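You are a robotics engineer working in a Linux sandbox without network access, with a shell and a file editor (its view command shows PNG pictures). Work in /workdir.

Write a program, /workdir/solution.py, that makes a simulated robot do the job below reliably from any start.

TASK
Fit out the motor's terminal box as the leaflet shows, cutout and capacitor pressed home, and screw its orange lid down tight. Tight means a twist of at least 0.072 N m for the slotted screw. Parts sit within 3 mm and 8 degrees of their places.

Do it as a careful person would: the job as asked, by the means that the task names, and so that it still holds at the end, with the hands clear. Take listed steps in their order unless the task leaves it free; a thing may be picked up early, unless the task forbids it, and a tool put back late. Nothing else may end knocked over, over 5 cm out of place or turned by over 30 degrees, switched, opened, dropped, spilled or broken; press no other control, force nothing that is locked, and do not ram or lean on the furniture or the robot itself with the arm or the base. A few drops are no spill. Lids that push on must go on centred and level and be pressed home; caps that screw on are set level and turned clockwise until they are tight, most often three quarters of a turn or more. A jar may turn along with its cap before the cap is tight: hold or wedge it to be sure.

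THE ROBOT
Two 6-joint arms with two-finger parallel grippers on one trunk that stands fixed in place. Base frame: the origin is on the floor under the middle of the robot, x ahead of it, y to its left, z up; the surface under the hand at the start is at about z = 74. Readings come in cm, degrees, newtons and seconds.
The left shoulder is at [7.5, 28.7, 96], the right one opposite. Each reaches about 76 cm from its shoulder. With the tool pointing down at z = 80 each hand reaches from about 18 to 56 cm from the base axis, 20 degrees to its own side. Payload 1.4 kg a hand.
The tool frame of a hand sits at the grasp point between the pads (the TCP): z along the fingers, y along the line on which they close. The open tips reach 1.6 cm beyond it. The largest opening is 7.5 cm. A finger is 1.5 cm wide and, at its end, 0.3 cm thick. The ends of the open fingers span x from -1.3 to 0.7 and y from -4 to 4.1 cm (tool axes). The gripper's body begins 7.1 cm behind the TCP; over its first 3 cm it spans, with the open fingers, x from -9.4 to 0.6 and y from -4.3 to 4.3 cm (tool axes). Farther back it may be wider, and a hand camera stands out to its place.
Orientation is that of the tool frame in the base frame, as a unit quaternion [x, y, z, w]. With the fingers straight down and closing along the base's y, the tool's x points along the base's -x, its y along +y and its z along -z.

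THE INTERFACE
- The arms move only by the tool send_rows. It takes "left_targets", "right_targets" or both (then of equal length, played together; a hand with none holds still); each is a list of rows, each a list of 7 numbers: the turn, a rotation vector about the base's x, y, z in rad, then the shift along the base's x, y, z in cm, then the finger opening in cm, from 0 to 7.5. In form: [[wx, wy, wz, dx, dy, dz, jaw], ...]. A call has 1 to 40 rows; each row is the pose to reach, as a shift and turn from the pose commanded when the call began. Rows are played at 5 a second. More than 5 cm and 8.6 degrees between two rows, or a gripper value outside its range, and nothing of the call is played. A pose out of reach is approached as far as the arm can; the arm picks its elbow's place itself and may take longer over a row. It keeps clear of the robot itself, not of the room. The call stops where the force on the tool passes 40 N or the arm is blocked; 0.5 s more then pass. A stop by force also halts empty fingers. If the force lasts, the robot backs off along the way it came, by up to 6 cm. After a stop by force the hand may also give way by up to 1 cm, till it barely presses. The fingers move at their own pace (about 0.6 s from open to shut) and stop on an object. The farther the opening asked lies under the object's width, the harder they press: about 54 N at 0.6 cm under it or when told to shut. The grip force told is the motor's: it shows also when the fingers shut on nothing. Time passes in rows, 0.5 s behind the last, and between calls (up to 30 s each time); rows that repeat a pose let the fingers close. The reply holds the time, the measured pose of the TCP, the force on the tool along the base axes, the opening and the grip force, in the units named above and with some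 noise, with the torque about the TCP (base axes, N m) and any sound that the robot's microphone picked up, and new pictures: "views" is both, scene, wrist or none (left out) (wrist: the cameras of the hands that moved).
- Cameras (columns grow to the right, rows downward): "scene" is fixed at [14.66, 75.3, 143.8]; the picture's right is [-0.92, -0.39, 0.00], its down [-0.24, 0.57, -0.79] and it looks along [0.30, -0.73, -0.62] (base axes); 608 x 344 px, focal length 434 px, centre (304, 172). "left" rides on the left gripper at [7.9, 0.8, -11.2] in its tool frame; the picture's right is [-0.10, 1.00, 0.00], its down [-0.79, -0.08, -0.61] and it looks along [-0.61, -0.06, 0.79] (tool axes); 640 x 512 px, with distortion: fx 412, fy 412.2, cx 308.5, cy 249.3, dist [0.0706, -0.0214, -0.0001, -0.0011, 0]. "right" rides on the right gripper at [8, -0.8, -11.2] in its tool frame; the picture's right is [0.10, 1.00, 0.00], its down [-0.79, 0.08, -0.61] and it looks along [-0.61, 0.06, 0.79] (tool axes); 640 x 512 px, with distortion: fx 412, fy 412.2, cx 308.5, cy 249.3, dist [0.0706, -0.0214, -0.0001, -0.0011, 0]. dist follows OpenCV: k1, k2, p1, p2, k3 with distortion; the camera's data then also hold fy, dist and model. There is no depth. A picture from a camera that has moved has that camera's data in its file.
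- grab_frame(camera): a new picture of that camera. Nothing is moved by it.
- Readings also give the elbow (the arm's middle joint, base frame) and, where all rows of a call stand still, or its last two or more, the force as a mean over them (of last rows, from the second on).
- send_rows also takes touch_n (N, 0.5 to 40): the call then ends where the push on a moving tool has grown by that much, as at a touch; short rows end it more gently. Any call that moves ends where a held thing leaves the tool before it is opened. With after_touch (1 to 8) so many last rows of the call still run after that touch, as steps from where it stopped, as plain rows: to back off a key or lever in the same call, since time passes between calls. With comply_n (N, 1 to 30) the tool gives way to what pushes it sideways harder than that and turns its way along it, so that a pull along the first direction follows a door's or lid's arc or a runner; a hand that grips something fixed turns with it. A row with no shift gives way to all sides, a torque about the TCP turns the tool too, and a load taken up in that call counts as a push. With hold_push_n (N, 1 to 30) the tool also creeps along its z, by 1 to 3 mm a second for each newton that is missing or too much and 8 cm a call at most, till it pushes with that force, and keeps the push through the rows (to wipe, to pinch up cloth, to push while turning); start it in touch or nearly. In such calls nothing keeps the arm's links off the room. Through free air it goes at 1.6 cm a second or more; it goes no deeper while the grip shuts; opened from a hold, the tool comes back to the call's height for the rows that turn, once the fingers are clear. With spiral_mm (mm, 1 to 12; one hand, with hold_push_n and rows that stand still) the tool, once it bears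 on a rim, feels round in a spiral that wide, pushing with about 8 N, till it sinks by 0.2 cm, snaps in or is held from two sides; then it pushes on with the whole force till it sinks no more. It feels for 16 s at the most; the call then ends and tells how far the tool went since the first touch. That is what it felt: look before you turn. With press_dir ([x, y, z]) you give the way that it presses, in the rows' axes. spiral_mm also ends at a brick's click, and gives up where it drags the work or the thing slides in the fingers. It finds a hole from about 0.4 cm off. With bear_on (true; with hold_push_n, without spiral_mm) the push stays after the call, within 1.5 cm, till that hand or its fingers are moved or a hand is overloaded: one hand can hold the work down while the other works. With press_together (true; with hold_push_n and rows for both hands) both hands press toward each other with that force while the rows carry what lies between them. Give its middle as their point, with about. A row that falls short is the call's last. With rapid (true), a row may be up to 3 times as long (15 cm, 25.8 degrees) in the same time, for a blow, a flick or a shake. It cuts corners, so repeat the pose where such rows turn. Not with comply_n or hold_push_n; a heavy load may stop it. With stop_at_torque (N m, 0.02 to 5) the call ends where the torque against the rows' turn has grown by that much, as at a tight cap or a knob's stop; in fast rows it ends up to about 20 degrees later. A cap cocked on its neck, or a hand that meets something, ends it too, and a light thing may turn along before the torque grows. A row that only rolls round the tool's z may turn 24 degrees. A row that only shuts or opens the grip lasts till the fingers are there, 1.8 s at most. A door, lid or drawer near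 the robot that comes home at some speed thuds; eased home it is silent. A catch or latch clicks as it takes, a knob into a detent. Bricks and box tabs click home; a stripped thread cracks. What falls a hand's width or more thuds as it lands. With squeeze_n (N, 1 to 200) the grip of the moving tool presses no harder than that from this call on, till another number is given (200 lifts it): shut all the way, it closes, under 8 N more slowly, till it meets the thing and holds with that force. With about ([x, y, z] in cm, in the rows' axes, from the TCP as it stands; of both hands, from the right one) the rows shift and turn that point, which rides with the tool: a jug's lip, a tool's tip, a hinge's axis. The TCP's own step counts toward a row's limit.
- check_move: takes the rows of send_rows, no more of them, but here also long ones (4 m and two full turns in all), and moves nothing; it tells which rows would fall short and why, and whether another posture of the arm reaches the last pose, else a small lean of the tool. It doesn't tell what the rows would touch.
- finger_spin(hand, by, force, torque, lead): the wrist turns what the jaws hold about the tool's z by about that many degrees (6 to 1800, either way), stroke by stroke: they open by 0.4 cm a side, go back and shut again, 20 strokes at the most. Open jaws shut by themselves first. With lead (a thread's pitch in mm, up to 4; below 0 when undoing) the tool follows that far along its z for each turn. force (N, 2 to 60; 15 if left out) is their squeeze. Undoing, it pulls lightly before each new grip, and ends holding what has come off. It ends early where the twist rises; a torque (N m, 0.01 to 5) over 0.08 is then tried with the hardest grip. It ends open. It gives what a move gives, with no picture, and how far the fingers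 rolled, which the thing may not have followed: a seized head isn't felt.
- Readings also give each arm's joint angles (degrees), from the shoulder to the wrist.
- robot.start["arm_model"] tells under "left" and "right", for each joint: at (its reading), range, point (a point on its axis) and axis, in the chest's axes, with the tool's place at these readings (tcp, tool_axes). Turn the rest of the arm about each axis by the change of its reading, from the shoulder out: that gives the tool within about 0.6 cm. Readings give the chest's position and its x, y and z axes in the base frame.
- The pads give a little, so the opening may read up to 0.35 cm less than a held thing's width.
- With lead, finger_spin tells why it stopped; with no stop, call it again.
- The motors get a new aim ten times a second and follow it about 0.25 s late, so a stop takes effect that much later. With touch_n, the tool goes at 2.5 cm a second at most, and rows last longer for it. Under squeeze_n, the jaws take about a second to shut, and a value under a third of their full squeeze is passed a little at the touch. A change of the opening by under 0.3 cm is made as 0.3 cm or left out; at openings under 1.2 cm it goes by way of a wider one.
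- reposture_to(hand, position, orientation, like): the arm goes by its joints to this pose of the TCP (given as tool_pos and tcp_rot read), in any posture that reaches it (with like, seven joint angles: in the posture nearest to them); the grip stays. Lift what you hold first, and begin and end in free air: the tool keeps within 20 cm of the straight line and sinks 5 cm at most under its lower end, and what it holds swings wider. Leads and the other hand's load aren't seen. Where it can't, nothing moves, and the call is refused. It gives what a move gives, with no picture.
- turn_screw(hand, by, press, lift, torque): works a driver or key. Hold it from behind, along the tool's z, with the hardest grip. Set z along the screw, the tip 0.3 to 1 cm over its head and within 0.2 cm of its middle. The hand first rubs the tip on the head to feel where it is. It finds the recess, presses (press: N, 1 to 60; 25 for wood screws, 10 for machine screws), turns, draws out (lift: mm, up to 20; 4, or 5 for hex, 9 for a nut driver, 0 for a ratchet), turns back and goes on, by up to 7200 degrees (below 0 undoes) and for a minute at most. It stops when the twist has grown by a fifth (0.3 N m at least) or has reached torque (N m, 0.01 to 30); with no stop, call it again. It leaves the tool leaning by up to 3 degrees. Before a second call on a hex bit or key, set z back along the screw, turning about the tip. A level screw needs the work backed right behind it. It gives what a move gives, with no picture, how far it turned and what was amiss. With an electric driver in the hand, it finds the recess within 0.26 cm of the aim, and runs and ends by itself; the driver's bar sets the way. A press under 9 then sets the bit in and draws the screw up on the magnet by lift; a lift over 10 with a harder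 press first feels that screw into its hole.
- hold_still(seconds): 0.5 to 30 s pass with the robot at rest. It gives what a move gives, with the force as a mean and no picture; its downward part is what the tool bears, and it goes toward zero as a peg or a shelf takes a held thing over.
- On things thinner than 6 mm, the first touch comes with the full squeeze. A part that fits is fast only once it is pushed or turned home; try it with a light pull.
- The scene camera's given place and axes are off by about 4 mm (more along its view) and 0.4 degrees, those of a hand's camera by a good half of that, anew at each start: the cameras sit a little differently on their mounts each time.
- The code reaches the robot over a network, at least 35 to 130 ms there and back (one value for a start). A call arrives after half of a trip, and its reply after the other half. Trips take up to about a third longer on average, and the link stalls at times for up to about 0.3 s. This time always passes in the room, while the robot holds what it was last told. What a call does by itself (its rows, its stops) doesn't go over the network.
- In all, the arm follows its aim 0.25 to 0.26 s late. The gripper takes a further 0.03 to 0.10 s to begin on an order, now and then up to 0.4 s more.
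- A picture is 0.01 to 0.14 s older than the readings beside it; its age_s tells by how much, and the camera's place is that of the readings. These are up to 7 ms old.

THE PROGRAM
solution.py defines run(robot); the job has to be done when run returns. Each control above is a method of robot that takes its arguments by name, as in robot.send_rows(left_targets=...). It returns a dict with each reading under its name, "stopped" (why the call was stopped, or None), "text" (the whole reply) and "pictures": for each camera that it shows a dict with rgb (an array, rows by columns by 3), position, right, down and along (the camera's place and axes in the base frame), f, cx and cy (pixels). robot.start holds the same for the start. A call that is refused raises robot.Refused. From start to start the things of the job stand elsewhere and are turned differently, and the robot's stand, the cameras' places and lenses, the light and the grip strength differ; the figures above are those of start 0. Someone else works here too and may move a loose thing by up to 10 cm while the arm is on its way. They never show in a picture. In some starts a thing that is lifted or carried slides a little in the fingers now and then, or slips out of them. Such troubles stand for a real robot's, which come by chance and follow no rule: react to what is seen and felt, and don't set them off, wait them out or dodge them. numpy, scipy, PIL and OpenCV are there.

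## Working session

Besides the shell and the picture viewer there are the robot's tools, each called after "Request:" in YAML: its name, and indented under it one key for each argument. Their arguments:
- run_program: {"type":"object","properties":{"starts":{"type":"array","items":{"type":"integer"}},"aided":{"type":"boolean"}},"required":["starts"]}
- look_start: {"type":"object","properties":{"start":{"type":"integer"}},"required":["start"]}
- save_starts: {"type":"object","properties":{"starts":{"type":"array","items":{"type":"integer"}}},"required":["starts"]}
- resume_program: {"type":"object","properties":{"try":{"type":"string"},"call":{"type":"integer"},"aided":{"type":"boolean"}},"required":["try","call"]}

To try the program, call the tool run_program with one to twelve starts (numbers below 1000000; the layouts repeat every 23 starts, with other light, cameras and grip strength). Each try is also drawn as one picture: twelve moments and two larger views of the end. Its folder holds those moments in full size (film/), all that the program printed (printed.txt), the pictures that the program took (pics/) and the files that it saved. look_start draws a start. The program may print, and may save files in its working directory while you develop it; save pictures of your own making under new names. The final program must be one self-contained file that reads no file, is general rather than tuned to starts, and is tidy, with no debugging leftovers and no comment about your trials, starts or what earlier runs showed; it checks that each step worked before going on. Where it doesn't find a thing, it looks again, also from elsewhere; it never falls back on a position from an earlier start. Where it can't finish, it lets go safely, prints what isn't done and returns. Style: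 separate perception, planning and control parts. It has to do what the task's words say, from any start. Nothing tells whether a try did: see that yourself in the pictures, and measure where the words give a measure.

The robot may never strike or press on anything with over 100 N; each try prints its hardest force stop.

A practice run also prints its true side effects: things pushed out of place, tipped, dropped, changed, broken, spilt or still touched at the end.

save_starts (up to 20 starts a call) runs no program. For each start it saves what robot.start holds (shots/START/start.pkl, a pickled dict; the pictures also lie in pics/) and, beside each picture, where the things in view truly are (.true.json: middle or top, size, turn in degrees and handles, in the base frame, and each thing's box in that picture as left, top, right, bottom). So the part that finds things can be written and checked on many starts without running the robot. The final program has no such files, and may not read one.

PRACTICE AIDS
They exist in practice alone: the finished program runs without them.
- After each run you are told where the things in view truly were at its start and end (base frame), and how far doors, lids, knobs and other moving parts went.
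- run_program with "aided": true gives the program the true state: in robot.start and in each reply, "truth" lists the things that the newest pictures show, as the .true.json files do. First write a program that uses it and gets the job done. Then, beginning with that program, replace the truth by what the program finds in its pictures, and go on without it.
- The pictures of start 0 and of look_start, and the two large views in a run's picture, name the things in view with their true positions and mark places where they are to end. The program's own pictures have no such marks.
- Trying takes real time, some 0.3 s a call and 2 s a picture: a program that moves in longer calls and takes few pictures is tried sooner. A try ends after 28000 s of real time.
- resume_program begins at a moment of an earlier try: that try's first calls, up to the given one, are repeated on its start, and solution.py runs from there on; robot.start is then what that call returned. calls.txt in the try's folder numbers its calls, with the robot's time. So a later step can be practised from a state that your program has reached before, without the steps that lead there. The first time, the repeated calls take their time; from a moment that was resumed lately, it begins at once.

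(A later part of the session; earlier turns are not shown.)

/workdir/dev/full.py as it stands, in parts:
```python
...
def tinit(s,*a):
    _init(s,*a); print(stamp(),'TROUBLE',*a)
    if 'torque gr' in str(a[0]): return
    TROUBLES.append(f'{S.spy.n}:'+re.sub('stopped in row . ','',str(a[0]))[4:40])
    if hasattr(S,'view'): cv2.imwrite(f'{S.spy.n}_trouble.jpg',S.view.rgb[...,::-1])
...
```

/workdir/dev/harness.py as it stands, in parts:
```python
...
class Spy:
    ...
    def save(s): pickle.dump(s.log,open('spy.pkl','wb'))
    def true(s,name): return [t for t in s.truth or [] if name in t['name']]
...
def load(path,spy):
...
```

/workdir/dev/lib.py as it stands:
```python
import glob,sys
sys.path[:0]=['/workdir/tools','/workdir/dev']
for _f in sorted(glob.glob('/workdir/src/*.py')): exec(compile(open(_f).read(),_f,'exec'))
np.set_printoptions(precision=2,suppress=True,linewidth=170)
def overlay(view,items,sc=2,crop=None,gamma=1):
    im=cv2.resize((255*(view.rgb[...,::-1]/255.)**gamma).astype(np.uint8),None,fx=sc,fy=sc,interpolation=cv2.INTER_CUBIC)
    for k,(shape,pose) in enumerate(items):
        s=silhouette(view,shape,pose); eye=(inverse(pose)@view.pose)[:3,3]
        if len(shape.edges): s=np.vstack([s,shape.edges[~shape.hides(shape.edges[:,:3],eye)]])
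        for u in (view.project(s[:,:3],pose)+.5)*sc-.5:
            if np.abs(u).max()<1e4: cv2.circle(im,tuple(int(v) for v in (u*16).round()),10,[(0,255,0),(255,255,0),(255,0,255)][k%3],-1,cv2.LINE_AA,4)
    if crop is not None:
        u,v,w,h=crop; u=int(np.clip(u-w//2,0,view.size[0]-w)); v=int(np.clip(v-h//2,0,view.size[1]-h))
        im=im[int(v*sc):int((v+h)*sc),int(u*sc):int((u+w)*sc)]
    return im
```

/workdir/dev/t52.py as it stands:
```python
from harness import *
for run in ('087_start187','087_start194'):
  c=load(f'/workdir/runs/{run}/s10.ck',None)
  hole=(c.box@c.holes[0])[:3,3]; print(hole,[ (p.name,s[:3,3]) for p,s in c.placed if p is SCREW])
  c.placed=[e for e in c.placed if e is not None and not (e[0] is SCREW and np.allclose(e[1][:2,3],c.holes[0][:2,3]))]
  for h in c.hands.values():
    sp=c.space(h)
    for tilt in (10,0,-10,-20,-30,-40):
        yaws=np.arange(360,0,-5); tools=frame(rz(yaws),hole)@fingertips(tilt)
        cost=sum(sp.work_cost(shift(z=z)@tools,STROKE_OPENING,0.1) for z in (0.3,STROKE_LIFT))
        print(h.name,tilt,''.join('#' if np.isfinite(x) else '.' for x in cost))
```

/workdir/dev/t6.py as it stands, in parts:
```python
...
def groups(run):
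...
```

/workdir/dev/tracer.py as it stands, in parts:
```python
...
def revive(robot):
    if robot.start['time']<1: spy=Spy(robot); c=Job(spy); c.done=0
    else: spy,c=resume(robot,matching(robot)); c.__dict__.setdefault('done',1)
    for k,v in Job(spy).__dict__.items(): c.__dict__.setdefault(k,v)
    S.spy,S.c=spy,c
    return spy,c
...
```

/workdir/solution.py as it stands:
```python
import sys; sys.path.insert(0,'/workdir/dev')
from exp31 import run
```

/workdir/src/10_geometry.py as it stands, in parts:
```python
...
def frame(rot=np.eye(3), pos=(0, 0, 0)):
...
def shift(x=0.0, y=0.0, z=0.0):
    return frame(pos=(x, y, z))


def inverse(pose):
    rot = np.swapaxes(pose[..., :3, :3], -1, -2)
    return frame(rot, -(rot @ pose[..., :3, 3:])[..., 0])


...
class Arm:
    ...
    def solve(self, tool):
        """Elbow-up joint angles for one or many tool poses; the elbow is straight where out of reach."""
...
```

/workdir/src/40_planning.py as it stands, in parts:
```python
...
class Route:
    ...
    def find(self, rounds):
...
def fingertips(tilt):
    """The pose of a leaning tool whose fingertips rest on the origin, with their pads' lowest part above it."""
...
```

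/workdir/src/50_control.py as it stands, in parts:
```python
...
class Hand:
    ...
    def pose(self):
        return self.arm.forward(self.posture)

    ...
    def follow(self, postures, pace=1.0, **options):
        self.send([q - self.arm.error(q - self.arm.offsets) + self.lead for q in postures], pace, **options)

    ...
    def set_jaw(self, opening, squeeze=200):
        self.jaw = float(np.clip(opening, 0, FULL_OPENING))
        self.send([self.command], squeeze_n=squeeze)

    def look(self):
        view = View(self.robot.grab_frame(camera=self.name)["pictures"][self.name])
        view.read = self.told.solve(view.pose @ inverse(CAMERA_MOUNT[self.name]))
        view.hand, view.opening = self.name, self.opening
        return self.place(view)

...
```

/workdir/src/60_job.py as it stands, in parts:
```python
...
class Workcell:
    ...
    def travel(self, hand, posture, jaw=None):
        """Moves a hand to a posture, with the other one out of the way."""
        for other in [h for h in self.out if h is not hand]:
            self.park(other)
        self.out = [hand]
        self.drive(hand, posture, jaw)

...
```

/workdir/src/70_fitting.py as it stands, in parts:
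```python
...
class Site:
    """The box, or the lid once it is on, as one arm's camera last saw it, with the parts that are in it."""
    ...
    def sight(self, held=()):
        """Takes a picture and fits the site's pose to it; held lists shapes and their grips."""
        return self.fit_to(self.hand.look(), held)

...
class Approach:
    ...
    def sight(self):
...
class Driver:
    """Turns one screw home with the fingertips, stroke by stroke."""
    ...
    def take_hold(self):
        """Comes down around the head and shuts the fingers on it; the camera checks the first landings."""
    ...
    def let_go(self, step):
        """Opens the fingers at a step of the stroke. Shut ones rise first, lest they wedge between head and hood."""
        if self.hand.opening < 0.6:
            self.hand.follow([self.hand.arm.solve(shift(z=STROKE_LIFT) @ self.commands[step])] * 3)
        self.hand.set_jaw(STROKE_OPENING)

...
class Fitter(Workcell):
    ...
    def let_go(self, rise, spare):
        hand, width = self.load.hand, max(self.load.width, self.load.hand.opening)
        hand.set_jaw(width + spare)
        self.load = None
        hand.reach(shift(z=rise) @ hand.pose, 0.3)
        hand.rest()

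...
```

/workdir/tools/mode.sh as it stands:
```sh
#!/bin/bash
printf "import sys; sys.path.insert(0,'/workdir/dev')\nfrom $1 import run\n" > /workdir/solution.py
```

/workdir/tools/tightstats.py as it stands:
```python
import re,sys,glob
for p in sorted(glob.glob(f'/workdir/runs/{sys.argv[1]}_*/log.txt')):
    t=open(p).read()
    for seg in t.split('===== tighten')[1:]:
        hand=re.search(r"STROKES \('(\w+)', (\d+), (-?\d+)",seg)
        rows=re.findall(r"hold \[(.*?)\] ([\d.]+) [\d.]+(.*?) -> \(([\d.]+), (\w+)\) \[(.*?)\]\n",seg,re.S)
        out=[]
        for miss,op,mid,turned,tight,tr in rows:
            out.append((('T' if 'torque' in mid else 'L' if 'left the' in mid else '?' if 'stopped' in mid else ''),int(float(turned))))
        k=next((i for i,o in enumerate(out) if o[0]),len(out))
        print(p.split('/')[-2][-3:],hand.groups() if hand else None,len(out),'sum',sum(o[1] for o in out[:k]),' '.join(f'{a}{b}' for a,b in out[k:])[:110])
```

Request:
resume_program:
  try: "087_start187"
  call: 1084
  aided: true

```text
start 187: the program ran to its end; ended at 2428 s after 225 calls; force stops 0; side effects: none; picture: runs/088_start187/film.png
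truly, at the start (base frame, cm): terminal block middle [40.5, 16.2, 74.7], turned -112.0 degrees; cable grommet middle [49.7, 41.5, 74.9], turned -68.0 degrees; hooded box lid middle [52.1, -11.5, 75.7], turned 173.0 degrees; thermal cutout middle [30.6, 29.9, 74.9], turned -138.0 degrees; run capacitor middle [65.7, 15.1, 75.5], turned -35.0 degrees; slotted screw middle [35.8, 28.9, 74.3], turned 150.0 degrees; slotted screw middle [29.6, 8.4, 74.3], turned -176.0 degrees; slotted screw middle [39.5, 30.7, 74.4], turned -102.0 degrees; slotted screw middle [39.5, 22.1, 74.3], turned 130.0 degrees; yellow wound pole middle [40.1, -32.0, 76.8], turned 0.0 degrees; blue wound pole middle [40.1, -25.0, 76.8], turned 0.0 degrees; yellow wound pole middle [47.1, -32.0, 76.8], turned 0.0 degrees; blue wound pole middle [47.1, -25.0, 76.8], turned 0.0 degrees; red wound pole middle [40.1, -39.0, 76.8], turned 0.0 degrees; red wound pole middle [47.1, -39.0, 76.8], turned 0.0 degrees; cross screwdriver middle [57.7, -25.5, 84.8], turned -107.0 degrees
truly, at the end (base frame, cm): cable grommet middle [50.5, 13.8, 87.6], turned -90.0 degrees; hooded box lid middle [50.5, 20.0, 89.9], turned 90.0 degrees; slotted screw middle [54.8, 14.5, 89.0], turned -115.0 degrees; slotted screw middle [46.2, 14.5, 88.5], turned -166.0 degrees; open pump motor middle [50.5, 19.1, 81.3], turned -90.0 degrees; flat screwdriver middle [60.0, 43.2, 85.3], turned -86.0 degrees; leaflet middle [81.6, 20.3, 87.3], turned -90.0 degrees; yellow wound pole middle [40.1, -32.0, 76.8], turned 0.0 degrees; red wound pole middle [47.1, -39.0, 76.8], turned 0.0 degrees; cross screwdriver middle [57.7, -25.5, 84.8], turned -107.0 degrees; slot wedge middle [39.5, -70.0, 77.1], turned 0.0 degrees;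 blue wound pole middle [40.1, -25.0, 76.8], turned 0.0 degrees; blue wound pole middle [47.1, -25.0, 76.8], turned 0.0 degrees; yellow wound pole middle [47.1, -32.0, 76.8], turned 0.0 degrees; slot wedge middle [44.5, -70.0, 77.1], turned 0.0 degrees
167.0
1 0.03 open 0.03 1.78 0.1 - 50.0 0.0 -0.3 yaw 167.0
1 0.06 200 0.07 0.77 50.8 row 2 (e torque grew 0.0 0.01 0.0 yaw 167.0
1 0.08 200 0.08 0.77 51.1 row 2 (e torque grew 0.0 -0.03 0.1 yaw 167.0
1 0.1 200 0.07 0.77 51.2 row 3 (e torque grew 2.5 0.0 -0.0 yaw 167.0
1 0.12 200 0.09 0.77 50.7 - 50.0 0.02 -0.8 yaw 161.0
1 0.15 200 0.04 0.77 50.3 - 50.0 0.08 -1.0 yaw 155.0
1 0.2 200 0.09 0.77 50.8 - 50.0 0.09 -0.9 yaw 153.0
-1 0.06 200 0.7 0.77 51.2 row 3 (e torque grew 2.5 0.03 0.0 yaw 153.0
-1 0.08 200 0.74 0.77 51.2 row 5 (e torque grew 7.5 0.02 -0.1 yaw 155.0
-1 0.1 200 0.65 0.77 50.9 row 6 (e torque grew 12.5 0.03 0.0 yaw 157.0
-1 0.12 200 0.66 0.77 51.0 - 50.0 -0.13 0.6 yaw -170.0
-1 0.15 200 0.66 0.77 51.3 - 50.0 -0.07 0.8 yaw -161.0
-1 0.2 200 0.65 0.75 51.3 - 50.0 -0.07 0.8 yaw -159.0
-1 0.3 200 0.64 0.77 51.0 - 50.0 -0.07 0.9 yaw -157.0
-1 0.3 200 0.64 0.77 50.6 - 50.0 0.0 0.9 yaw -155.0
-1 0.3 200 0.64 0.77 51.1 - 50.0 -0.02 0.4 yaw -114.0
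1 0.03 200 0.67 0.77 51.3 row 12 he torque gre 27.5 0.0 0.1 yaw -137.0
1 0.03 200 0.68 0.78 51.0 row 4 (e torque grew 7.5 0.03 0.0 yaw -144.0
1 0.03 200 0.63 0.77 51.5 row 3 (e torque grew 2.5 -0.01 0.0 yaw -147.0
1 0.05 200 0.62 0.77 50.9 row 3 (e torque grew 2.5 0.0 -0.0 yaw -150.0
1 0.05 200 0.65 0.77 51.2 row 3 (e torque grew 2.5 0.01 0.1 yaw -152.0
1 0.07 200 0.62 0.77 51.2 row 3 (e torque grew 2.5 0.04 0.1 yaw -154.0
1 0.07 200 0.63 0.77 50.8 row 2 (e torque grew 0.0 -0.01 0.0 yaw -154.0
1 0.09 200 0.64 0.77 50.7 row 3 (e torque grew 5.0 0.04 0.0 yaw -158.0
1 0.09 200 0.64 0.77 51.0 row 3 (e torque grew 2.5 0.03 0.0 yaw -158.0
1 0.12 200 0.62 0.77 51.1 - 50.0 0.05 -0.9 yaw -160.0
1 0.12 200 0.63 0.77 51.4 - 50.0 0.09 -0.8 yaw -161.0
1 0.15 200 0.63 0.77 50.6 - 50.0 0.09 -1.1 yaw -162.0
1 0.2 200 0.62 0.77 51.2 - 50.0 -0.02 -1.0 yaw -164.0
1 0.3 200 0.63 0.77 51.2 - 50.0 0.07 -0.7 yaw -165.0
1 0.3 200 0.62 0.77 51.0 - 50.0 0.05 -1.1 yaw -166.0
```

```bash
cd /workdir && grep -il "crack" runs/*/log.txt runs/*/printed.txt | head; sed -n '212,353p' runs/087_start187/log.txt | grep -v TROUBLE | tr '\n' ' ' | sed 's/ \([0-9]*\) hold/\n\1 hold/g' | sed 's/; the commanded pose is now the measured one//; s/stopped in //; s/(left hand): the//; s/(0.4, -25), //; s/, (0.4, -57)//' | cut -c1-150 | tail -32; python tools/tightstats.py 086 | cut -c1-200 | head -30
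```

```text
809 hold [-0.06  0.1   0.08] 0.77 0.88  [810 t=1539.2] row 9  held thing left the tool  -> (0.0, False) [(-0.1, -71)] 
817 hold [-0.11 -0.07  0.1 ] 0.77 0.88  [818 t=1552.8] row 7  torque grew by the amount asked  -> (30.0, True) [(-0.1, -71)] 
824 hold [-0.06  0.04  0.09] 0.77 0.87  [825 t=1565.0] row 9  held thing left the tool  -> (0.0, False) [(-0.1, -72)] 
832 hold [-0.08  0.06  0.09] 0.77 0.88  [833 t=1579.9] row 9  held thing left the tool  -> (0.0, False) [(-0.1, -72)] 
840 hold [-0.07  0.06  0.07] 0.77 0.87  [841 t=1594.3] row 9  held thing left the tool  -> (0.0, False) [(-0.1, -72)] 
848 hold [-0.07  0.03  0.09] 0.77 0.87  [849 t=1608.6] row 9  held thing left the tool  -> (0.0, False) [(-0.1, -72)] 
856 hold [-0.07  0.08  0.07] 0.77 0.88  [857 t=1622.4] row 9  held thing left the tool  -> (0.0, False) [(-0.1, -73)] 
864 hold [-0.08  0.04  0.08] 0.77 0.87  [865 t=1636.8] row 9  held thing left the tool  -> (0.0, False) [(-0.1, -73)] 
872 hold [-0.06  0.02  0.08] 0.77 0.87  [873 t=1651.2] row 9  held thing left the tool  -> (0.0, False) [(-0.1, -73)] 
880 hold [-0.05  0.14  0.1 ] 0.77 0.87  [881 t=1664.7] row 8  held thing left the tool  -> (0.0, False) [(-0.1, -73)] 
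888 hold [-0.06  0.06  0.07] 0.77 0.88  [889 t=1678.5] row 8  held thing left the tool  -> (0.0, False) [(-0.1, -73)] 
896 hold [-0.12 -0.02  0.08] 0.77 0.90  [897 t=1692.8] row 9  held thing left the tool  -> (0.0, False) [(-0.1, -74)] 
904 hold [-0.07  0.11  0.08] 0.77 0.88  [905 t=1707.2] row 9  held thing left the tool  -> (0.0, False) [(-0.1, -74)] 
912 hold [-0.01  0.12  0.07] 0.77 0.88  [913 t=1721.7] row 9  held thing left the tool  -> (0.0, False) [(-0.1, -74)] 
920 hold [-0.1   0.07  0.05] 0.77 0.89  [921 t=1736.2] row 9  held thing left the tool  -> (0.0, False) [(-0.1, -74)] 
928 hold [-0.09  0.05  0.09] 0.77 0.88  [929 t=1749.7] row 8  held thing left the tool  -> (0.0, False) [(-0.1, -75)] 
936 hold [-0.1  -0.02  0.1 ] 0.77 0.88  [937 t=1763.8] row 9  held thing left the tool  -> (0.0, False) [(-0.1, -75)] 
944 hold [-0.13  0.02  0.1 ] 0.77 0.88  [945 t=1777.7] row 9  held thing left the tool  -> (0.0, False) [(-0.1, -75)] 
952 hold [-0.07  0.05  0.1 ] 0.77 0.88  [953 t=1792.3] row 9  held thing left the tool  -> (0.0, False) [(-0.1, -75)] 
960 hold [-0.04  0.02  0.09] 0.77 0.86  [961 t=1807.0] row 9  held thing left the tool  -> (0.0, False) [(-0.1, -76)] 
968 hold [-0.09  0.03  0.07] 0.77 0.88  [969 t=1821.2] row 9  held thing left the tool  -> (0.0, False) [(-0.1, -76)] 
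976 hold [-0.09  0.06  0.08] 0.77 0.89  [977 t=1835.5] row 9  held thing left the tool  -> (0.0, False) [(-0.1, -76)] 
984 hold [-0.03  0.1   0.07] 0.77 0.87  [985 t=1849.8] row 8  held thing left the tool  -> (0.0, False) [(-0.1, -76)] 
992 hold [-0.06  0.11  0.1 ] 0.77 0.89  [993 t=1863.3] row 8  held thing left the tool  -> (0.0, False) [(-0.1, -76)] 
1000 hold [-0.05  0.12  0.08] 0.75 0.88  [1001 t=1875.2] row 3  held thing left the tool  -> (0.0, False) [(-0.1, -77)] 
1008 hold [-0.03  0.15  0.1 ] 0.75 0.88  [1009 t=1887.0] row 6  held thing left the tool  -> (0.0, False) [(-0.1, -76)] 
1016 hold [-0.08  0.04  0.08] 0.77 0.88  [1017 t=1900.2] row 10  held thing left the tool  -> (0.0, False) [(-0.1, -83)] 
1024 hold [-0.06  0.03  0.08] 0.77 0.88  [1025 t=1914.4] row 11  held thing left the tool  -> (0.0, False) [(-0.1, -84)] 
1032 hold [-0.09  0.06  0.08] 0.74 0.88  [1041 t=1932.3] row 1  held thing left the tool [1051 t=1948] head 0.1072971043227966 [(4.3, -5.5, 0.4, 0, -2
1060 hold [-0.16 -0.08  0.06] 0.77 0.88  [1061 t=1972.7] row 15  held thing left the tool  -> (0.0, False) [(-0.1, -87)] 
1068 hold [-0.07  0.1   0.08] 0.77 0.88  [1069 t=1986.1] row 5  torque grew by the amount asked  -> (15.0, True) [(-0.1, -100)] 
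1075 hold [-0.09 -0.04  0.09] 0.77 0.88  [1076 t=1996.4] row 4  torque grew by the amount asked  -> (15.0, True) [(-0.1, -101)] [1084 t=2011] head Non
173 ('right', '165', '-45') 16 sum 2080 T140 T15 T20
173 ('left', '45', '-45') 57 sum 2200 T15 T15
173 ('left', '170', '-40') 16 sum 2145 T50 T25 T5
173 ('right', '50', '-50') 50 sum 2160 T30 T35
174 ('right', '165', '-45') 16 sum 2080 T135 T15 T10
174 ('left', '45', '-45') 56 sum 2160 T30 T30
174 ('left', '175', '-40') 15 sum 2040 T55 T15 T5
174 ('right', '55', '-54') 47 sum 2250 T40 T10
175 ('right', '185', '-45') 14 sum 1980 T170 T35 T0
175 ('right', '130', '-4') 20 sum 2250 T5 T5
175 ('right', '110', '-45') 23 sum 2205 T25 T15
175 ('right', '120', '0') 21 sum 2070 T55 T5 T10
176 ('right', '165', '-45') 16 sum 2080 T135 T15 T5
176 ('left', '45', '-45') 57 sum 2200 T25 T5
176 ('left', '170', '-40') 16 sum 2145 T60 T30 T5
176 ('right', '45', '-45') 57 sum 2200 T10 T10
177 ('right', '180', '-40') 15 sum 1750 L0 175 T80 T30 T10
177 ('right', '140', '0') 18 sum 2160 T10 T5
177 ('right', '110', '-45') 28 sum 2205 L0 L0 T20 L0 T70 T5 T5
177 ('right', '115', '0') 22 sum 2200 T5 T10
178 ('right', '170', '-45') 15 sum 2145 T40 T10
178 ('left', '45', '-45') 55 sum 2120 T40 T0
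178 ('left', '165', '-45') 16 sum 2080 T140 T15 T15
178 ('right', '50', '-45') 50 sum 2160 T15 T5
179 ('left', '150', '-45') 17 sum 2175 T5 T5
179 ('left', '130', '-4') 20 sum 2250 T10 T10
179 ('left', '165', '-45') 16 sum 2240 T20 T15
179 ('left', '130', '-4') 20 sum 2125 T115 T30 T30
181 ('right', '160', '-45') 16 sum 2170 T40 T5
181 ('left', '45', '-45') 56 sum 2160 T35 T20
```

```bash
cd /workdir/dev && cat > t53.py <<'EOF'
from harness import *
L=pickle.load(open('/workdir/runs/088_start187/spy.pkl','rb'))
for i,(n,k,kw,q,tag) in enumerate(L):
    if 'stop_at_torque' in kw:
        p=L[i-1][3]
        print(n,kw['stop_at_torque'],p['left_tool_pos'],p['left_force'],p['left_wrist_torque'],'->',q['left_tool_pos'],q['left_force'],q['left_wrist_torque'],q['left_opening'])
EOF
python t53.py; grep -n "grab_frame" ../runs/088_start187/calls.txt | awk -F'[: ]' '$2>1084{printf "%s ",$2}'; ls ../runs/088_start187/pics | tail -3
```

```text
1094 0.03 [46.06, 14.77, 90.59] [-1.3, 0.1, 1.2] [-0.01, 0.01, 0.0] -> [46.18, 14.98, 90.54] [0.0, -0.6, 2.8] [0.01, 0.01, 0.0] 1.78
1101 0.06 [46.01, 14.79, 90.59] [0.9, -0.5, 2.1] [-0.01, 0.04, -0.01] -> [45.98, 14.87, 90.61] [-1.5, -0.4, -2.5] [0.03, -0.03, -0.03] 0.77
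1108 0.08 [46.02, 14.72, 90.6] [0.2, 0.3, 0.9] [0.0, 0.0, -0.02] -> [46.0, 14.77, 90.61] [-4.0, 1.9, -2.3] [-0.01, 0.02, 0.03] 0.77
1115 0.1 [46.01, 14.83, 90.59] [0.2, -0.4, 0.3] [-0.05, 0.02, 0.04] -> [45.96, 14.83, 90.61] [-0.5, 0.8, -1.4] [-0.02, 0.03, 0.04] 0.77
1122 0.12 [46.02, 14.87, 90.61] [0.5, 0.6, 0.5] [-0.03, 0.01, 0.04] -> [46.2, 15.12, 90.51] [-4.4, 1.3, -0.1] [-0.05, -0.03, 0.02] 0.77
1128 0.15 [46.04, 14.88, 90.56] [1.9, -1.9, 3.2] [0.04, -0.04, 0.01] -> [46.19, 15.17, 90.53] [-0.3, -0.8, 0.9] [0.0, -0.01, 0.08] 0.77
1134 0.2 [46.02, 14.91, 90.6] [0.6, -0.9, 1.4] [0.0, 0.05, -0.06] -> [46.2, 15.17, 90.52] [-0.3, 0.0, 2.1] [0.02, 0.05, 0.09] 0.77
1145 0.06 [45.9, 14.96, 90.48] [0.3, -1.3, 4.3] [0.04, 0.01, 0.01] -> [45.86, 14.82, 90.54] [0.4, -0.4, -0.2] [0.0, 0.09, 0.03] 0.77
1153 0.08 [45.8, 14.87, 90.5] [-0.2, -0.7, 5.3] [0.01, -0.01, -0.01] -> [45.79, 14.73, 90.54] [0.9, -2.0, 1.6] [0.04, 0.03, 0.04] 0.77
1161 0.1 [45.83, 14.9, 90.49] [0.9, -0.7, 5.0] [-0.03, 0.06, 0.04] -> [45.83, 14.71, 90.56] [1.3, -1.6, 1.3] [-0.04, 0.03, 0.04] 0.77
1168 0.12 [45.9, 14.93, 90.49] [-0.1, -0.6, 4.7] [0.05, 0.09, 0.01] -> [46.01, 14.69, 90.53] [2.1, -2.9, 6.0] [0.1, 0.12, -0.13] 0.77
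1174 0.15 [45.89, 14.94, 90.49] [-0.4, -0.6, 4.1] [0.0, -0.03, -0.02] -> [45.98, 14.75, 90.51] [-5.6, 3.1, 3.5] [-0.07, -0.06, -0.07] 0.77
1180 0.2 [45.86, 14.9, 90.48] [0.1, -0.6, 4.7] [0.02, 0.04, -0.01] -> [45.96, 14.81, 90.55] [1.6, -0.6, 5.0] [0.02, 0.06, -0.07] 0.77
1186 0.3 [45.79, 14.84, 90.48] [-0.2, 0.3, 4.5] [-0.01, 0.04, 0.01] -> [45.99, 14.71, 90.54] [-1.7, 0.2, 4.0] [-0.01, -0.02, -0.07] 0.77
1192 0.3 [45.81, 14.88, 90.48] [0.6, -0.6, 5.4] [0.04, -0.01, -0.04] -> [45.97, 14.75, 90.51] [-0.3, 0.0, 3.6] [0.04, 0.02, 0.0] 0.77
1198 0.3 [45.83, 14.88, 90.48] [-2.4, -0.1, 4.4] [-0.02, 0.04, 0.02] -> [45.98, 14.58, 90.53] [-0.9, -0.5, 2.9] [0.05, 0.05, -0.02] 0.77
1209 0.03 [46.02, 14.56, 90.57] [1.0, -0.4, 4.7] [-0.06, 0.08, 0.02] -> [45.87, 14.71, 90.59] [-0.2, 0.8, -2.1] [-0.01, 0.09, 0.02] 0.75
1217 0.03 [46.0, 14.4, 90.57] [-0.4, -0.9, 3.6] [0.07, 0.01, -0.01] -> [45.91, 14.41, 90.6] [-1.7, 0.3, -2.6] [0.07, 0.06, 0.01] 0.78
1225 0.03 [46.0, 14.53, 90.55] [0.2, -0.6, 4.5] [0.03, -0.01, 0.0] -> [45.95, 14.53, 90.61] [-0.2, -0.2, -0.9] [0.02, 0.01, -0.02] 0.77
1233 0.05 [46.03, 14.46, 90.55] [0.9, -0.4, 4.8] [0.01, 0.02, -0.01] -> [45.95, 14.44, 90.62] [-0.7, 0.0, -1.2] [-0.04, 0.07, -0.02] 0.77
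1241 0.05 [46.04, 14.5, 90.56] [-1.5, -0.1, 5.4] [0.01, 0.07, -0.04] -> [45.95, 14.44, 90.62] [0.7, 0.7, -1.4] [0.01, 0.09, -0.04] 0.77
1248 0.07 [46.04, 14.46, 90.53] [0.2, -1.3, 4.7] [-0.03, -0.03, 0.03] -> [45.89, 14.42, 90.61] [-3.1, 1.5, -2.8] [0.02, 0.04, -0.02] 0.77
1255 0.07 [46.04, 14.52, 90.54] [1.2, -2.0, 5.1] [0.0, 0.03, 0.03] -> [45.95, 14.43, 90.6] [0.1, 0.7, -0.3] [0.03, 0.12, 0.03] 0.77
1262 0.09 [46.02, 14.51, 90.55] [0.1, -0.1, 4.7] [0.0, 0.06, -0.02] -> [45.93, 14.47, 90.59] [-0.8, 0.9, -3.4] [-0.05, -0.01, 0.03] 0.77
1269 0.09 [46.02, 14.54, 90.54] [0.3, -1.0, 4.9] [-0.02, 0.06, 0.0] -> [45.93, 14.48, 90.61] [-1.3, 1.5, -1.6] [-0.02, 0.03, 0.0] 0.77
1276 0.12 [46.03, 14.5, 90.53] [-1.2, -0.7, 4.1] [0.05, 0.0, 0.03] -> [45.78, 14.8, 90.48] [-2.1, -1.7, 5.2] [0.0, -0.04, 0.05] 0.75
1282 0.12 [46.03, 14.46, 90.54] [0.2, -0.3, 4.9] [-0.03, 0.02, 0.04] -> [45.8, 14.78, 90.49] [1.1, -1.3, 6.0] [-0.03, 0.04, 0.09] 0.77
1288 0.15 [46.0, 14.43, 90.54] [-1.5, -0.8, 4.3] [-0.03, 0.04, -0.03] -> [45.77, 14.79, 90.47] [-4.5, 0.6, 6.8] [-0.02, -0.07, 0.09] 0.75
1294 0.2 [46.0, 14.48, 90.53] [1.4, -1.3, 5.4] [-0.01, -0.02, 0.02] -> [45.77, 14.78, 90.49] [0.7, -1.3, 6.0] [0.09, 0.18, -0.02] 0.77
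1300 0.3 [46.01, 14.52, 90.54] [2.0, -2.3, 6.9] [0.07, 0.05, 0.0] -> [45.75, 14.79, 90.49] [2.8, -1.7, 6.3] [0.01, 0.11, 0.07] 0.77
1306 0.3 [46.0, 14.43, 90.53] [0.4, -1.6, 5.7] [0.0, 0.06, -0.03] -> [45.59, 14.66, 90.48] [-1.9, -1.1, 6.4] [-0.02, -0.1, 0.05] 0.7
1088 1089 1091 1097 1099 1105 1112 1119 1125 1131 1137 1139 1141 1143 1149 1151 1157 1159 1165 1171 1177 1183 1189 1195 1201 1203 1205 1207 1213 1215 1221 1223 1229 1231 1237 1239 1245 1252 1259 1266 1273 1279 1285 1291 1297 1303 1309 1371_left.png
1377_left.json
1377_left.png
```

```bash
cd /workdir && cat > dev/exp32.py <<'EOF'
from full import *
def run(robot):
    Spy.cap=1e9
    try:
        spy,c=revive(robot); hand=c.hands['left']; H=c.holes[0]
        c.placed=[e for e in c.placed if not (e[0] is SCREW and np.allclose(e[1][:2,3],H[:2,3]))]
        hole=(c.box@H)[:3,3]; yaws=np.arange(275,214,-4.)
        tools=frame(rz(yaws),hole)@fingertips(0)
        c.travel(hand,hand.arm.solve(shift(z=STROKE_LIFT+1)@tools[1]),STROKE_OPENING)
        site=Site(c,hand); site.sight()
        def yaw():
            hand.look(); s=sorted(spy.true('slotted'),key=lambda s:np.linalg.norm(np.array(s['centre'])-hole)); return int(s[0]['yaw']%360)
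        d=Driver(site,inverse(c.box)@tools); d.commands=site.pose@d.tools; d.take_hold(); d.let_go(0); C=d.commands.copy()
        def go(way,grip=True):
            K=C[::way]; hand.follow(hand.arm.solve(shift(z=STROKE_LIFT)@np.array([hand.pose,K[7]]))); hand.dip(K[0],STROKE_LIFT,-0.15)
            if grip: hand.set_jaw(0)
            P=hand.arm.solve(shift(z=-0.15)@K); out=[]; s0=yaw()
            try:
                for q in P[1:]:
                    hand.follow([q]); tq=hand.reply['left_wrist_torque'][2]; lag=-np.degrees(hand.command-hand.read)[5]*.1745
                    out.append((yaw() if grip else 0,round(100*lag*way),round(100*tq*way),round(100*hand.opening)))
            except Stopped as s: say('stopped',str(s)[11:45])
            o=np.array(out); say(way,s0,'s',*o[:,0]); say('   lag',*o[:,1],'| tq',*o[:,2],'| o',*(o[:,3]-70),'Fz',hand.force[2])
            hand.set_jaw(STROKE_OPENING)
        go(1,False); go(-1,False)
        go(1)
        for _ in range(4): go(-1)
        for _ in range(6): go(1)
    except Exception: say(traceback.format_exc(limit=-3))
    spy.save()
EOF
tools/mode.sh exp32
```

```text
(no output)
```

Request:
resume_program:
  try: "087_start187"
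  call: 1084
  aided: true

```text
start 187: the program ran to its end; ended at 2293 s after 431 calls; force stops 0; side effects: tb lid is still touched; picture: runs/089_start187/film.png
truly, at the start (base frame, cm): terminal block middle [40.5, 16.2, 74.7], turned -112.0 degrees; cable grommet middle [49.7, 41.5, 74.9], turned -68.0 degrees; hooded box lid middle [52.1, -11.5, 75.7], turned 173.0 degrees; thermal cutout middle [30.6, 29.9, 74.9], turned -138.0 degrees; run capacitor middle [65.7, 15.1, 75.5], turned -35.0 degrees; slotted screw middle [35.8, 28.9, 74.3], turned 150.0 degrees; slotted screw middle [29.6, 8.4, 74.3], turned -176.0 degrees; slotted screw middle [39.5, 30.7, 74.4], turned -102.0 degrees; slotted screw middle [39.5, 22.1, 74.3], turned 130.0 degrees; yellow wound pole middle [40.1, -32.0, 76.8], turned 0.0 degrees; blue wound pole middle [40.1, -25.0, 76.8], turned 0.0 degrees; yellow wound pole middle [47.1, -32.0, 76.8], turned 0.0 degrees; blue wound pole middle [47.1, -25.0, 76.8], turned 0.0 degrees; red wound pole middle [40.1, -39.0, 76.8], turned 0.0 degrees; red wound pole middle [47.1, -39.0, 76.8], turned 0.0 degrees; cross screwdriver middle [57.7, -25.5, 84.8], turned -107.0 degrees
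truly, at the end (base frame, cm): cable grommet middle [50.5, 13.8, 87.6], turned -90.0 degrees; hooded box lid middle [50.5, 20.0, 89.9], turned 90.0 degrees; slotted screw middle [46.2, 14.5, 88.5], turned -165.0 degrees; open pump motor middle [50.5, 19.1, 81.3], turned -90.0 degrees; flat screwdriver middle [60.0, 43.2, 85.3], turned -86.0 degrees; leaflet middle [81.6, 20.3, 87.3], turned -90.0 degrees; red wound pole middle [40.1, -39.0, 76.8], turned 0.0 degrees; yellow wound pole middle [40.1, -32.0, 76.8], turned 0.0 degrees; red wound pole middle [47.1, -39.0, 76.8], turned 0.0 degrees; cross screwdriver middle [57.7, -25.5, 84.8], turned -107.0 degrees; blue wound pole middle [40.1, -25.0, 76.8], turned 0.0 degrees; slot wedge middle [39.5, -70.0, 77.1], turned 0.0 degrees; blue wound pole middle [47.1, -25.0, 76.8], turned 0.0 degrees; yellow wound pole middle [47.1, -32.0, 76.8], turned 0.0 degrees; slot wedge middle [44.5, -70.0, 77.1], turned 0.0 degrees
 0 0 0 0 0 0 0 0 0
   lag 7 6 7 5 4 9 7 7 7 10 7 -1 0 4 8 | tq 3 1 3 3 -2 0 4 5 2 -1 0 6 1 3 3 | o 108 108 108 108 108 108 108 108 108 108 108 108 108 108 108 Fz 2.1
-1 167 s 0 0 0 0 0 0 0 0 0 0 0 0 0 0 0
   lag 4 4 3 4 6 2 5 6 3 4 7 2 3 1 3 | tq 3 0 4 2 4 1 2 1 0 1 0 5 1 5 0 | o 108 108 108 108 108 108 108 108 108 108 108 108 108 108 108 Fz -1.9
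1 167 s 167 167 167 167 167 167 167 167 166 166 166 166 165 164 164
   lag 16 19 18 16 14 11 11 10 13 15 15 20 12 22 19 | tq 4 14 8 7 9 11 4 7 10 18 14 9 15 8 6 | o 7 7 7 8 8 8 7 7 7 7 7 7 7 7 7 Fz 1.9
-1 164 s 164 164 165 165 166 166 166 167 167 171 173 174 176 176 176
   lag 12 8 11 13 10 13 12 17 14 10 10 10 11 10 9 | tq 11 7 6 8 5 4 12 12 3 10 15 9 4 13 6 | o 7 7 7 7 7 7 7 7 7 7 7 8 8 8 7 Fz -1.3
-1 176 s 177 180 183 184 185 189 192 196 198 198 198 198 198 198 199
   lag 15 14 10 13 16 6 12 9 10 12 12 12 11 12 12 | tq 6 7 8 7 4 7 7 4 7 11 4 0 5 11 9 | o 8 8 8 8 8 8 8 7 7 7 7 7 7 7 7 Fz 2.6
-1 199 s 199 202 205 208 212 216 221 225 228 233 237 241 245 249 254
   lag 18 14 20 18 18 10 5 6 8 9 7 7 8 4 2 | tq 12 12 10 8 9 5 4 2 0 2 1 2 1 2 3 | o 7 5 5 5 5 5 5 5 5 5 7 5 5 5 7 Fz 0.8
-1 254 s 258 262 266 270 274 278 282 286 290 294 298 302 306 310 314
   lag 4 4 3 8 6 8 2 6 5 3 4 5 6 5 2 | tq 4 3 5 2 0 1 2 3 2 2 6 6 1 4 2 | o 7 7 7 7 7 7 7 7 7 7 7 7 7 7 7 Fz 0.2
1 314 s 311 306 303 299 295 291 287 284 279 275 271 267 264 259 256
   lag 6 3 9 5 4 5 6 9 4 4 10 6 12 4 8 | tq 1 5 4 6 3 3 4 4 2 5 2 5 1 3 2 | o 7 7 7 7 7 7 7 8 8 8 8 8 8 8 8 Fz 2.3
1 255 s 252 248 244 241 237 233 229 225 222 218 215 213 210 208 207
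   lag 6 6 6 7 7 1 4 1 10 8 15 13 12 18 24 | tq -1 2 1 7 3 1 2 -1 4 6 4 6 4 12 8 | o 7 7 7 7 7 7 7 7 7 7 7 7 7 7 7 Fz 2.0
1 207 s 207 206 205 204 203 203 203 202 202 202 202 202 202 202 202
   lag 13 19 17 15 21 13 13 14 16 15 11 12 12 13 20 | tq 9 12 13 11 4 14 6 7 5 11 9 3 2 2 10 | o 7 7 7 7 7 8 8 8 7 7 7 7 5 7 7 Fz 1.9
1 202 s 201 201 201 200 200 199 199 199 199 199 199 198 198 198 198
   lag 18 14 19 18 14 12 12 17 18 13 8 9 12 8 15 | tq 13 5 15 14 10 7 9 6 14 16 4 -7 0 9 11 | o 7 7 7 7 7 7 8 8 8 7 7 7 7 5 7 Fz 1.8
1 198 s 198 198 198 198 198 197 197 197 197 197 197 197 197 197 197
   lag 18 22 14 21 20 13 18 12 14 17 14 15 15 13 13 | tq 6 8 12 6 9 15 13 14 8 12 7 3 4 1 3 | o 7 7 7 7 7 7 7 8 8 7 7 7 7 7 7 Fz -0.4
1 197 s 197 197 196 196 196 196 196 196 196 195 195 195 195 195 195
   lag 12 20 20 23 20 20 18 19 18 22 20 13 10 14 11 | tq 8 9 11 6 8 10 5 6 7 14 8 8 6 2 3 | o 7 7 7 7 7 7 7 8 8 8 7 7 7 7 5 Fz 2.6
```

```bash
cd /workdir; python - <<'EOF'
import json,glob
for f in sorted(glob.glob('shots/*/pics/*.true.json')+glob.glob('shots/*/*.true.json')+glob.glob('start0/pics/*.true.json'))[:60]:
    d=json.load(open(f)); L=d if isinstance(d,list) else d.get('things',d)
    for t in L:
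        if 'screwdriver' in t['name'] or 'stand' in t['name'] or 'rack' in t['name']: print(f,t); break
    else: continue
    if 'flat' in t['name']: break
EOF
ls runs/087_start194/film | head -20; grep -n -i "driver" src/*.py | head
```

```text
shots/0/pics/000_left.true.json {'name': 'cross screwdriver', 'centre': [57.7, -35.5, 84.8], 'size': [20.4, 3.4, 3.1], 'yaw': -107.0, 'tilt': 87, 'foot_top_z': [74.5, 95.1], 'handles': [[57.8, -35.1, 90.5]]}
shots/0/pics/000_right.true.json {'name': 'cross screwdriver', 'centre': [57.7, -35.5, 84.8], 'size': [20.4, 3.4, 3.1], 'yaw': -107.0, 'tilt': 87, 'foot_top_z': [74.5, 95.1], 'handles': [[57.8, -35.1, 90.5]]}
shots/0/pics/000_scene.true.json {'name': 'cross screwdriver', 'centre': [57.7, -35.5, 84.8], 'size': [20.4, 3.4, 3.1], 'yaw': -107.0, 'tilt': 87, 'foot_top_z': [74.5, 95.1], 'handles': [[57.8, -35.1, 90.5]], 'box': [306, 48, 317, 98]}
shots/1/pics/000_left.true.json {'name': 'flat screwdriver', 'centre': [60.0, 18.2, 85.3], 'size': [21.4, 3.4, 3.1], 'yaw': -86.0, 'tilt': 88, 'foot_top_z': [74.6, 96.1], 'handles': [[60.0, 18.4, 91.3]], 'box': [68, 472, 98, 501]}
00_0s.png
01_50s.png
02_108s.png
03_193s.png
04_298s.png
05_454s.png
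06_747s.png
07_926s.png
08_1148s.png
09_1416s.png
10_1746s.png
11_2046s.png
src/70_fitting.py:263:class Driver:
src/80_steps.py:160:            tight = Driver(Site(self, hand), inverse(self.box) @ plan[1]).tighten(1.4 * SCREW_TURN)
```

View /workdir/runs/087_start194/film.png

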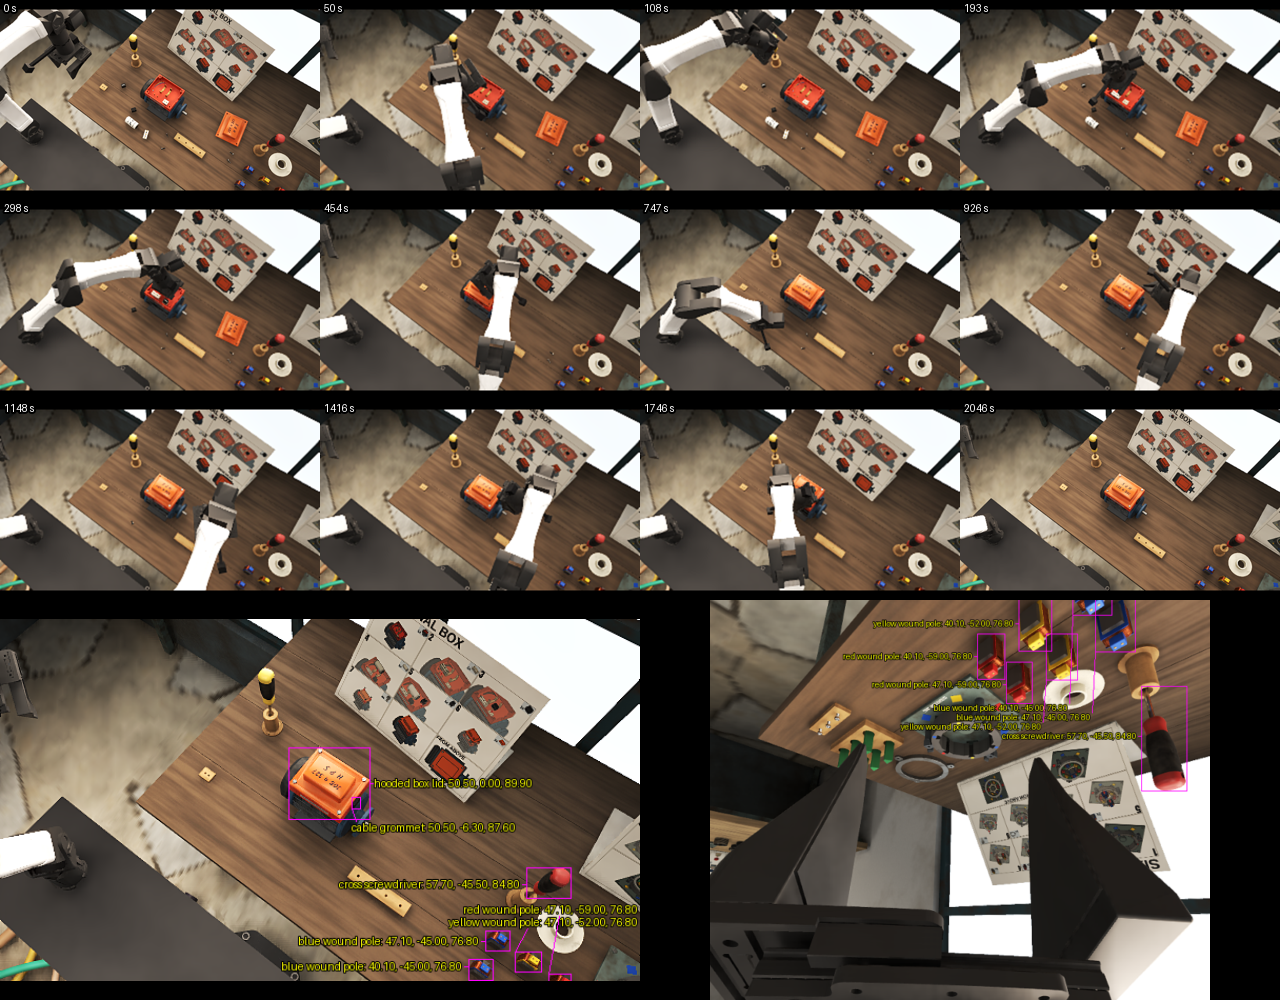

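```bash
cd /workdir && cat > tools/turns.py <<'EOF'
import re,sys,glob,ast,numpy as np
for run in sys.argv[1:]:
  for p in sorted(glob.glob(f'/workdir/runs/{run}_*/log.txt')):
    t=open(p).read(); i=t.find('===== tighten')
    if i<0: continue
    hist={}
    for m in re.finditer(r'\((-?\d+\.\d), (-?\d+\.\d), (-?\d+\.\d), (\d+), (-?\d+)\.0\)',t[t.find('===== set screw 1'):]):
        x,y,z,tilt,yaw=map(float,m.groups())
        if abs(abs(x)-4.3)<.3 and abs(abs(y)-5.5)<.3 and z<.45 and tilt==0: hist.setdefault((np.sign(x),np.sign(y)),[]).append((z,yaw))
    out=[]
    for k,h in sorted(hist.items()):
        st=[y for z,y in h if z==0.4]; en=[y for z,y in h if z==-0.1]
        if st and en: out.append(f'{int(k[0]):+d}{int(k[1]):+d}: {int(st[0])}/{int(st[-1])}>{int(en[-1])} D{int((st[0]-en[-1])%360)}')
    print(p.split('/')[-2][-3:],' | '.join(out))
EOF
python tools/turns.py 086 087
```

```text
173 -1-1: -102/-102>-102 D0 | -1+1: -77/-77>-80 D3 | +1-1: 16/16>-10 D26 | +1+1: -159/-159>-164 D5
174 -1-1: -36/-36>-42 D6 | -1+1: -45/-45>-55 D10 | +1-1: -25/-25>-31 D6 | +1+1: -133/-133>-139 D6
175 -1-1: 40/40>27 D13 | -1+1: -44/-44>-51 D7 | +1-1: 45/45>36 D9 | +1+1: 56/57>35 D21
176 -1-1: -71/-71>-78 D7 | -1+1: -75/-75>-81 D6 | +1-1: 16/18>5 D11 | +1+1: 0/0>-4 D4
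177 -1-1: -145/-143>-162 D17 | -1+1: -101/-101>-105 D4 | +1-1: 20/19>7 D13 | +1+1: -103/-103>-102 D359
178 -1-1: -107/-107>-111 D4 | -1+1: -94/-93>-115 D21 | +1-1: 17/17>10 D7 | +1+1: -176/-176>173 D11
179 -1-1: -24/-22>-34 D10 | -1+1: 174/174>165 D9 | +1-1: 8/8>-15 D23 | +1+1: -104/-104>-108 D4
181 -1-1: -76/-76>-78 D2 | -1+1: -66/-66>-68 D2 | +1-1: 16/16>8 D8 | +1+1: -123/-123>-135 D12
182 -1-1: -76/-77>-75 D359 | -1+1: -57/-58>-63 D6 | +1-1: 17/17>6 D11 | +1+1: -72/-72>-76 D4
183 -1-1: 44/44>35 D9 | -1+1: -152/-151>-162 D10 | +1-1: 36/36>22 D14 | +1+1: 89/89>81 D8
184 -1-1: -35/-35>-42 D7 | -1+1: -67/-68>-81 D14 | +1-1: -60/-63>-69 D9 | +1+1: 170/170>154 D16
185 -1-1: -101/-101>-112 D11
186 -1-1: -72/-72>-88 D16
187 -1-1: -60/-59>-103 D43
188 -1-1: -69/-69>-84 D15
189 -1-1: -148/-148>-160 D12
190 -1-1: -132/-132>-161 D29
191 -1-1: -67/-67>-85 D18
193 -1-1: 15/15>-7 D22
194 -1-1: -86/-86>-104 D18
195 -1-1: -113/-171>-173 D60
196 -1-1: -104/-104>-143 D39
```

```bash
cd /workdir && sed -n 112,197p src/10_geometry.py
```

```text
# ======================================================================================
# Kinematics of an arm. Joints: base turn, shoulder, elbow, wrist pitch, wrist yaw, roll.
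# ======================================================================================

ARM_BASE = {"left": np.array([6.0, 30.0, 96.0]), "right": np.array([6.0, -30.0, 96.0])}
SHOULDER_OUT, UPPER_ARM, WRIST_LINK = 2.0, 26.4, 7.41
FOREARM = np.array([-6.0, 0.0, 24.5])
WRIST_TO_TCP = np.array([4.4, 0.0, 16.62])
JOINT_LOW = np.radians([-145.0, -80.0, 24.0, -88.0, -88.0, -118.0])
JOINT_HIGH = np.radians([145.0, 118.0, 175.0, 88.0, 88.0, 118.0])
JOINT_STIFFNESS = np.array([80.0, 80.0, 80.0, 10.0, 10.0, 10.0])
LINK_WEIGHTS, UNSEEN_GIVE = (14.0, 10.0, 8.5, 8.0), 0.065


class Arm:
    """An arm's model: the readings' own, or one corrected by a shift of the base and offsets of the joints."""

    def __init__(self, name, base_shift=np.zeros(3), offsets=np.zeros(6)):
        self.name, self.base, self.offsets = name, ARM_BASE[name] + base_shift, offsets

    def chain(self, q):
        """The tool's pose, the joints' axes and a point on each, for one or many postures."""
        q = np.asarray(q, float)
        base = axis_turn(2, q[..., 0])
        shoulder = self.base + base[..., :, 0] * SHOULDER_OUT
        elbow = shoulder + (base @ axis_turn(1, q[..., 1]))[..., :, 2] * UPPER_ARM
        pitch_joint = elbow + base @ axis_turn(1, q[..., 1] + q[..., 2]) @ FOREARM
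        pitched = base @ axis_turn(1, q[..., 1] + q[..., 2] + q[..., 3] - np.pi)
        wrist = pitch_joint - pitched[..., :, 2] * WRIST_LINK
        yawed = pitched @ axis_turn(0, q[..., 4])
        rot = yawed @ axis_turn(2, q[..., 5]) @ DOWN
        side = base[..., :, 1]
        axes = np.stack([base[..., :, 2], side, side, side, pitched[..., :, 0], yawed[..., :, 2]], -2)
        points = np.stack([self.base + 0 * wrist, shoulder, elbow, pitch_joint, wrist, wrist], -2)
        return frame(rot, wrist + rot @ WRIST_TO_TCP), axes, points

    def forward(self, q):
        return self.chain(q)[0]

    def jacobian(self, q):
        """Rows: the tool's turn (rad), then the TCP's shift (cm), for each joint."""
        tool, axes, points = self.chain(q)
        return np.vstack([axes.T, np.cross(axes, tool[:3, 3] - points).T])

    def give(self, q, point, newtons):
        """How far the joints give when a point of the tool pushes down with this force."""
        _, axes, points = self.chain(q)
        return -newtons * np.cross(axes, point - points)[..., 2] / 100 / JOINT_STIFFNESS

    def softness(self, tool):
        """By how many cm the tool gives for each newton with which it pushes down."""
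        q = self.solve(tool)
        return (tool - self.forward(q + self.give(q, tool[:3, 3], 1.0)))[2, 3]

    def error(self, q):
        """The true joint angles less those read: the offsets, and the links' sag under their own weight."""
        tool, _, points = self.chain(q)
        centres = [*(points[1:4] + points[2:5]) / 2, apply(tool, [(-3.5, 0, -11)])[0]]
        sags = [self.give(q, c, w) * (np.arange(6) < n) for c, w, n in zip(centres, LINK_WEIGHTS, (2, 3, 4, 6))]
        return self.offsets + UNSEEN_GIVE * sum(sags)

    def solve(self, tool):
        """Elbow-up joint angles for one or many tool poses; the elbow is straight where out of reach."""
        rot = tool[..., :3, :3]
        wrist = tool[..., :3, 3] - rot @ WRIST_TO_TCP - self.base
        turn = np.arctan2(wrist[..., 1], wrist[..., 0])
        local = axis_turn(2, -turn) @ rot @ DOWN
        pitch = np.arctan2(local[..., 0, 2], local[..., 2, 2])
        out = np.hypot(wrist[..., 0], wrist[..., 1]) - SHOULDER_OUT + WRIST_LINK * np.sin(pitch)
        up = wrist[..., 2] + WRIST_LINK * np.cos(pitch)
        fore = np.linalg.norm(FOREARM)
        bend = np.arccos(np.clip((out**2 + up**2 - UPPER_ARM**2 - fore**2) / (2 * UPPER_ARM * fore), -1, 1))
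        shoulder = np.arctan2(out, up) - np.arctan2(fore * np.sin(bend), UPPER_ARM + fore * np.cos(bend))
        elbow = bend + np.arctan2(-FOREARM[0], FOREARM[2])
        yaw = -np.arcsin(np.clip(local[..., 1, 2], -1, 1))
        roll = np.arctan2(local[..., 1, 0], local[..., 1, 1])
        return np.stack([turn, shoulder, elbow, pitch + np.pi - shoulder - elbow, yaw, roll], -1)

    def limits(self):
        return JOINT_LOW + np.maximum(self.offsets, 0), JOINT_HIGH + np.minimum(self.offsets, 0)

    def room(self, q):
        """Degrees left to the nearest joint limit; negative where the posture is impossible."""
        low, high = self.limits()
        return np.degrees(np.minimum(q - low, high - q).min(-1))
```

```bash
cd /workdir; for r in 088_start187 089_start187; do ls -l --time-style=full-iso runs/$r | awk '{print $7,$9}' | sort | sed -n '2p;$p'; ls -l --time-style=full-iso runs/$r/pics | awk '{print $7,$9}' | sort | sed -n '2p;$p'; done; ls -l --time-style=full-iso dev/exp31.py dev/exp32.py dev/t53.py tools/turns.py | awk '{print $7,$9}'; cd dev; sed -i 's/c.holes\[0\]/c.holes[K]/g; s/^for run in .*/for run,K in (("087_start187",1),("087_start187",2),("087_start187",3)):/; s/(10,0,-10,-20,-30,-40)/(8,0,-8)/; s/for h in c.hands.values():/for h in [c.hands["left"]]:/' t52.py; python t52.py | cut -c1-100
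```

```text
00:00:00.000000000 calls.txt
07:14:02.563377862 film
00:00:00.000000000 1149_left.json
00:00:00.000000000 1377_left.png
00:00:00.000000000 calls.txt
07:27:59.775340264 film
00:00:00.000000000 1150_left.json
00:00:00.000000000 1582_left.png
06:34:21.903484775 dev/exp31.py
07:17:29.839368553 dev/exp32.py
07:16:46.066055691 dev/t53.py
07:29:45.272610614 tools/turns.py
[46.13 25.47 89.  ] [('screw', array([-4.3 ,  5.47,  0.96])), ('screw', array([ 4.3 , -5.53,  0.96])
left 8 ..................................................######....#...........
left 0 ..................................................######................
left -8 ........#..........................................####.................
[54.76 14.49 89.  ] [('screw', array([-4.3 ,  5.47,  0.96])), ('screw', array([ 4.3 , -5.53,  0.96])
left 8 ........................................................................
left 0 ........................................................................
left -8 ........................................................................
[54.73 25.49 89.  ] [('screw', array([-4.3 ,  5.47,  0.96])), ('screw', array([ 4.3 , -5.53,  0.96])
left 8 ........................................................................
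left 0 ........................................................................
left -8 ........................................................................
```

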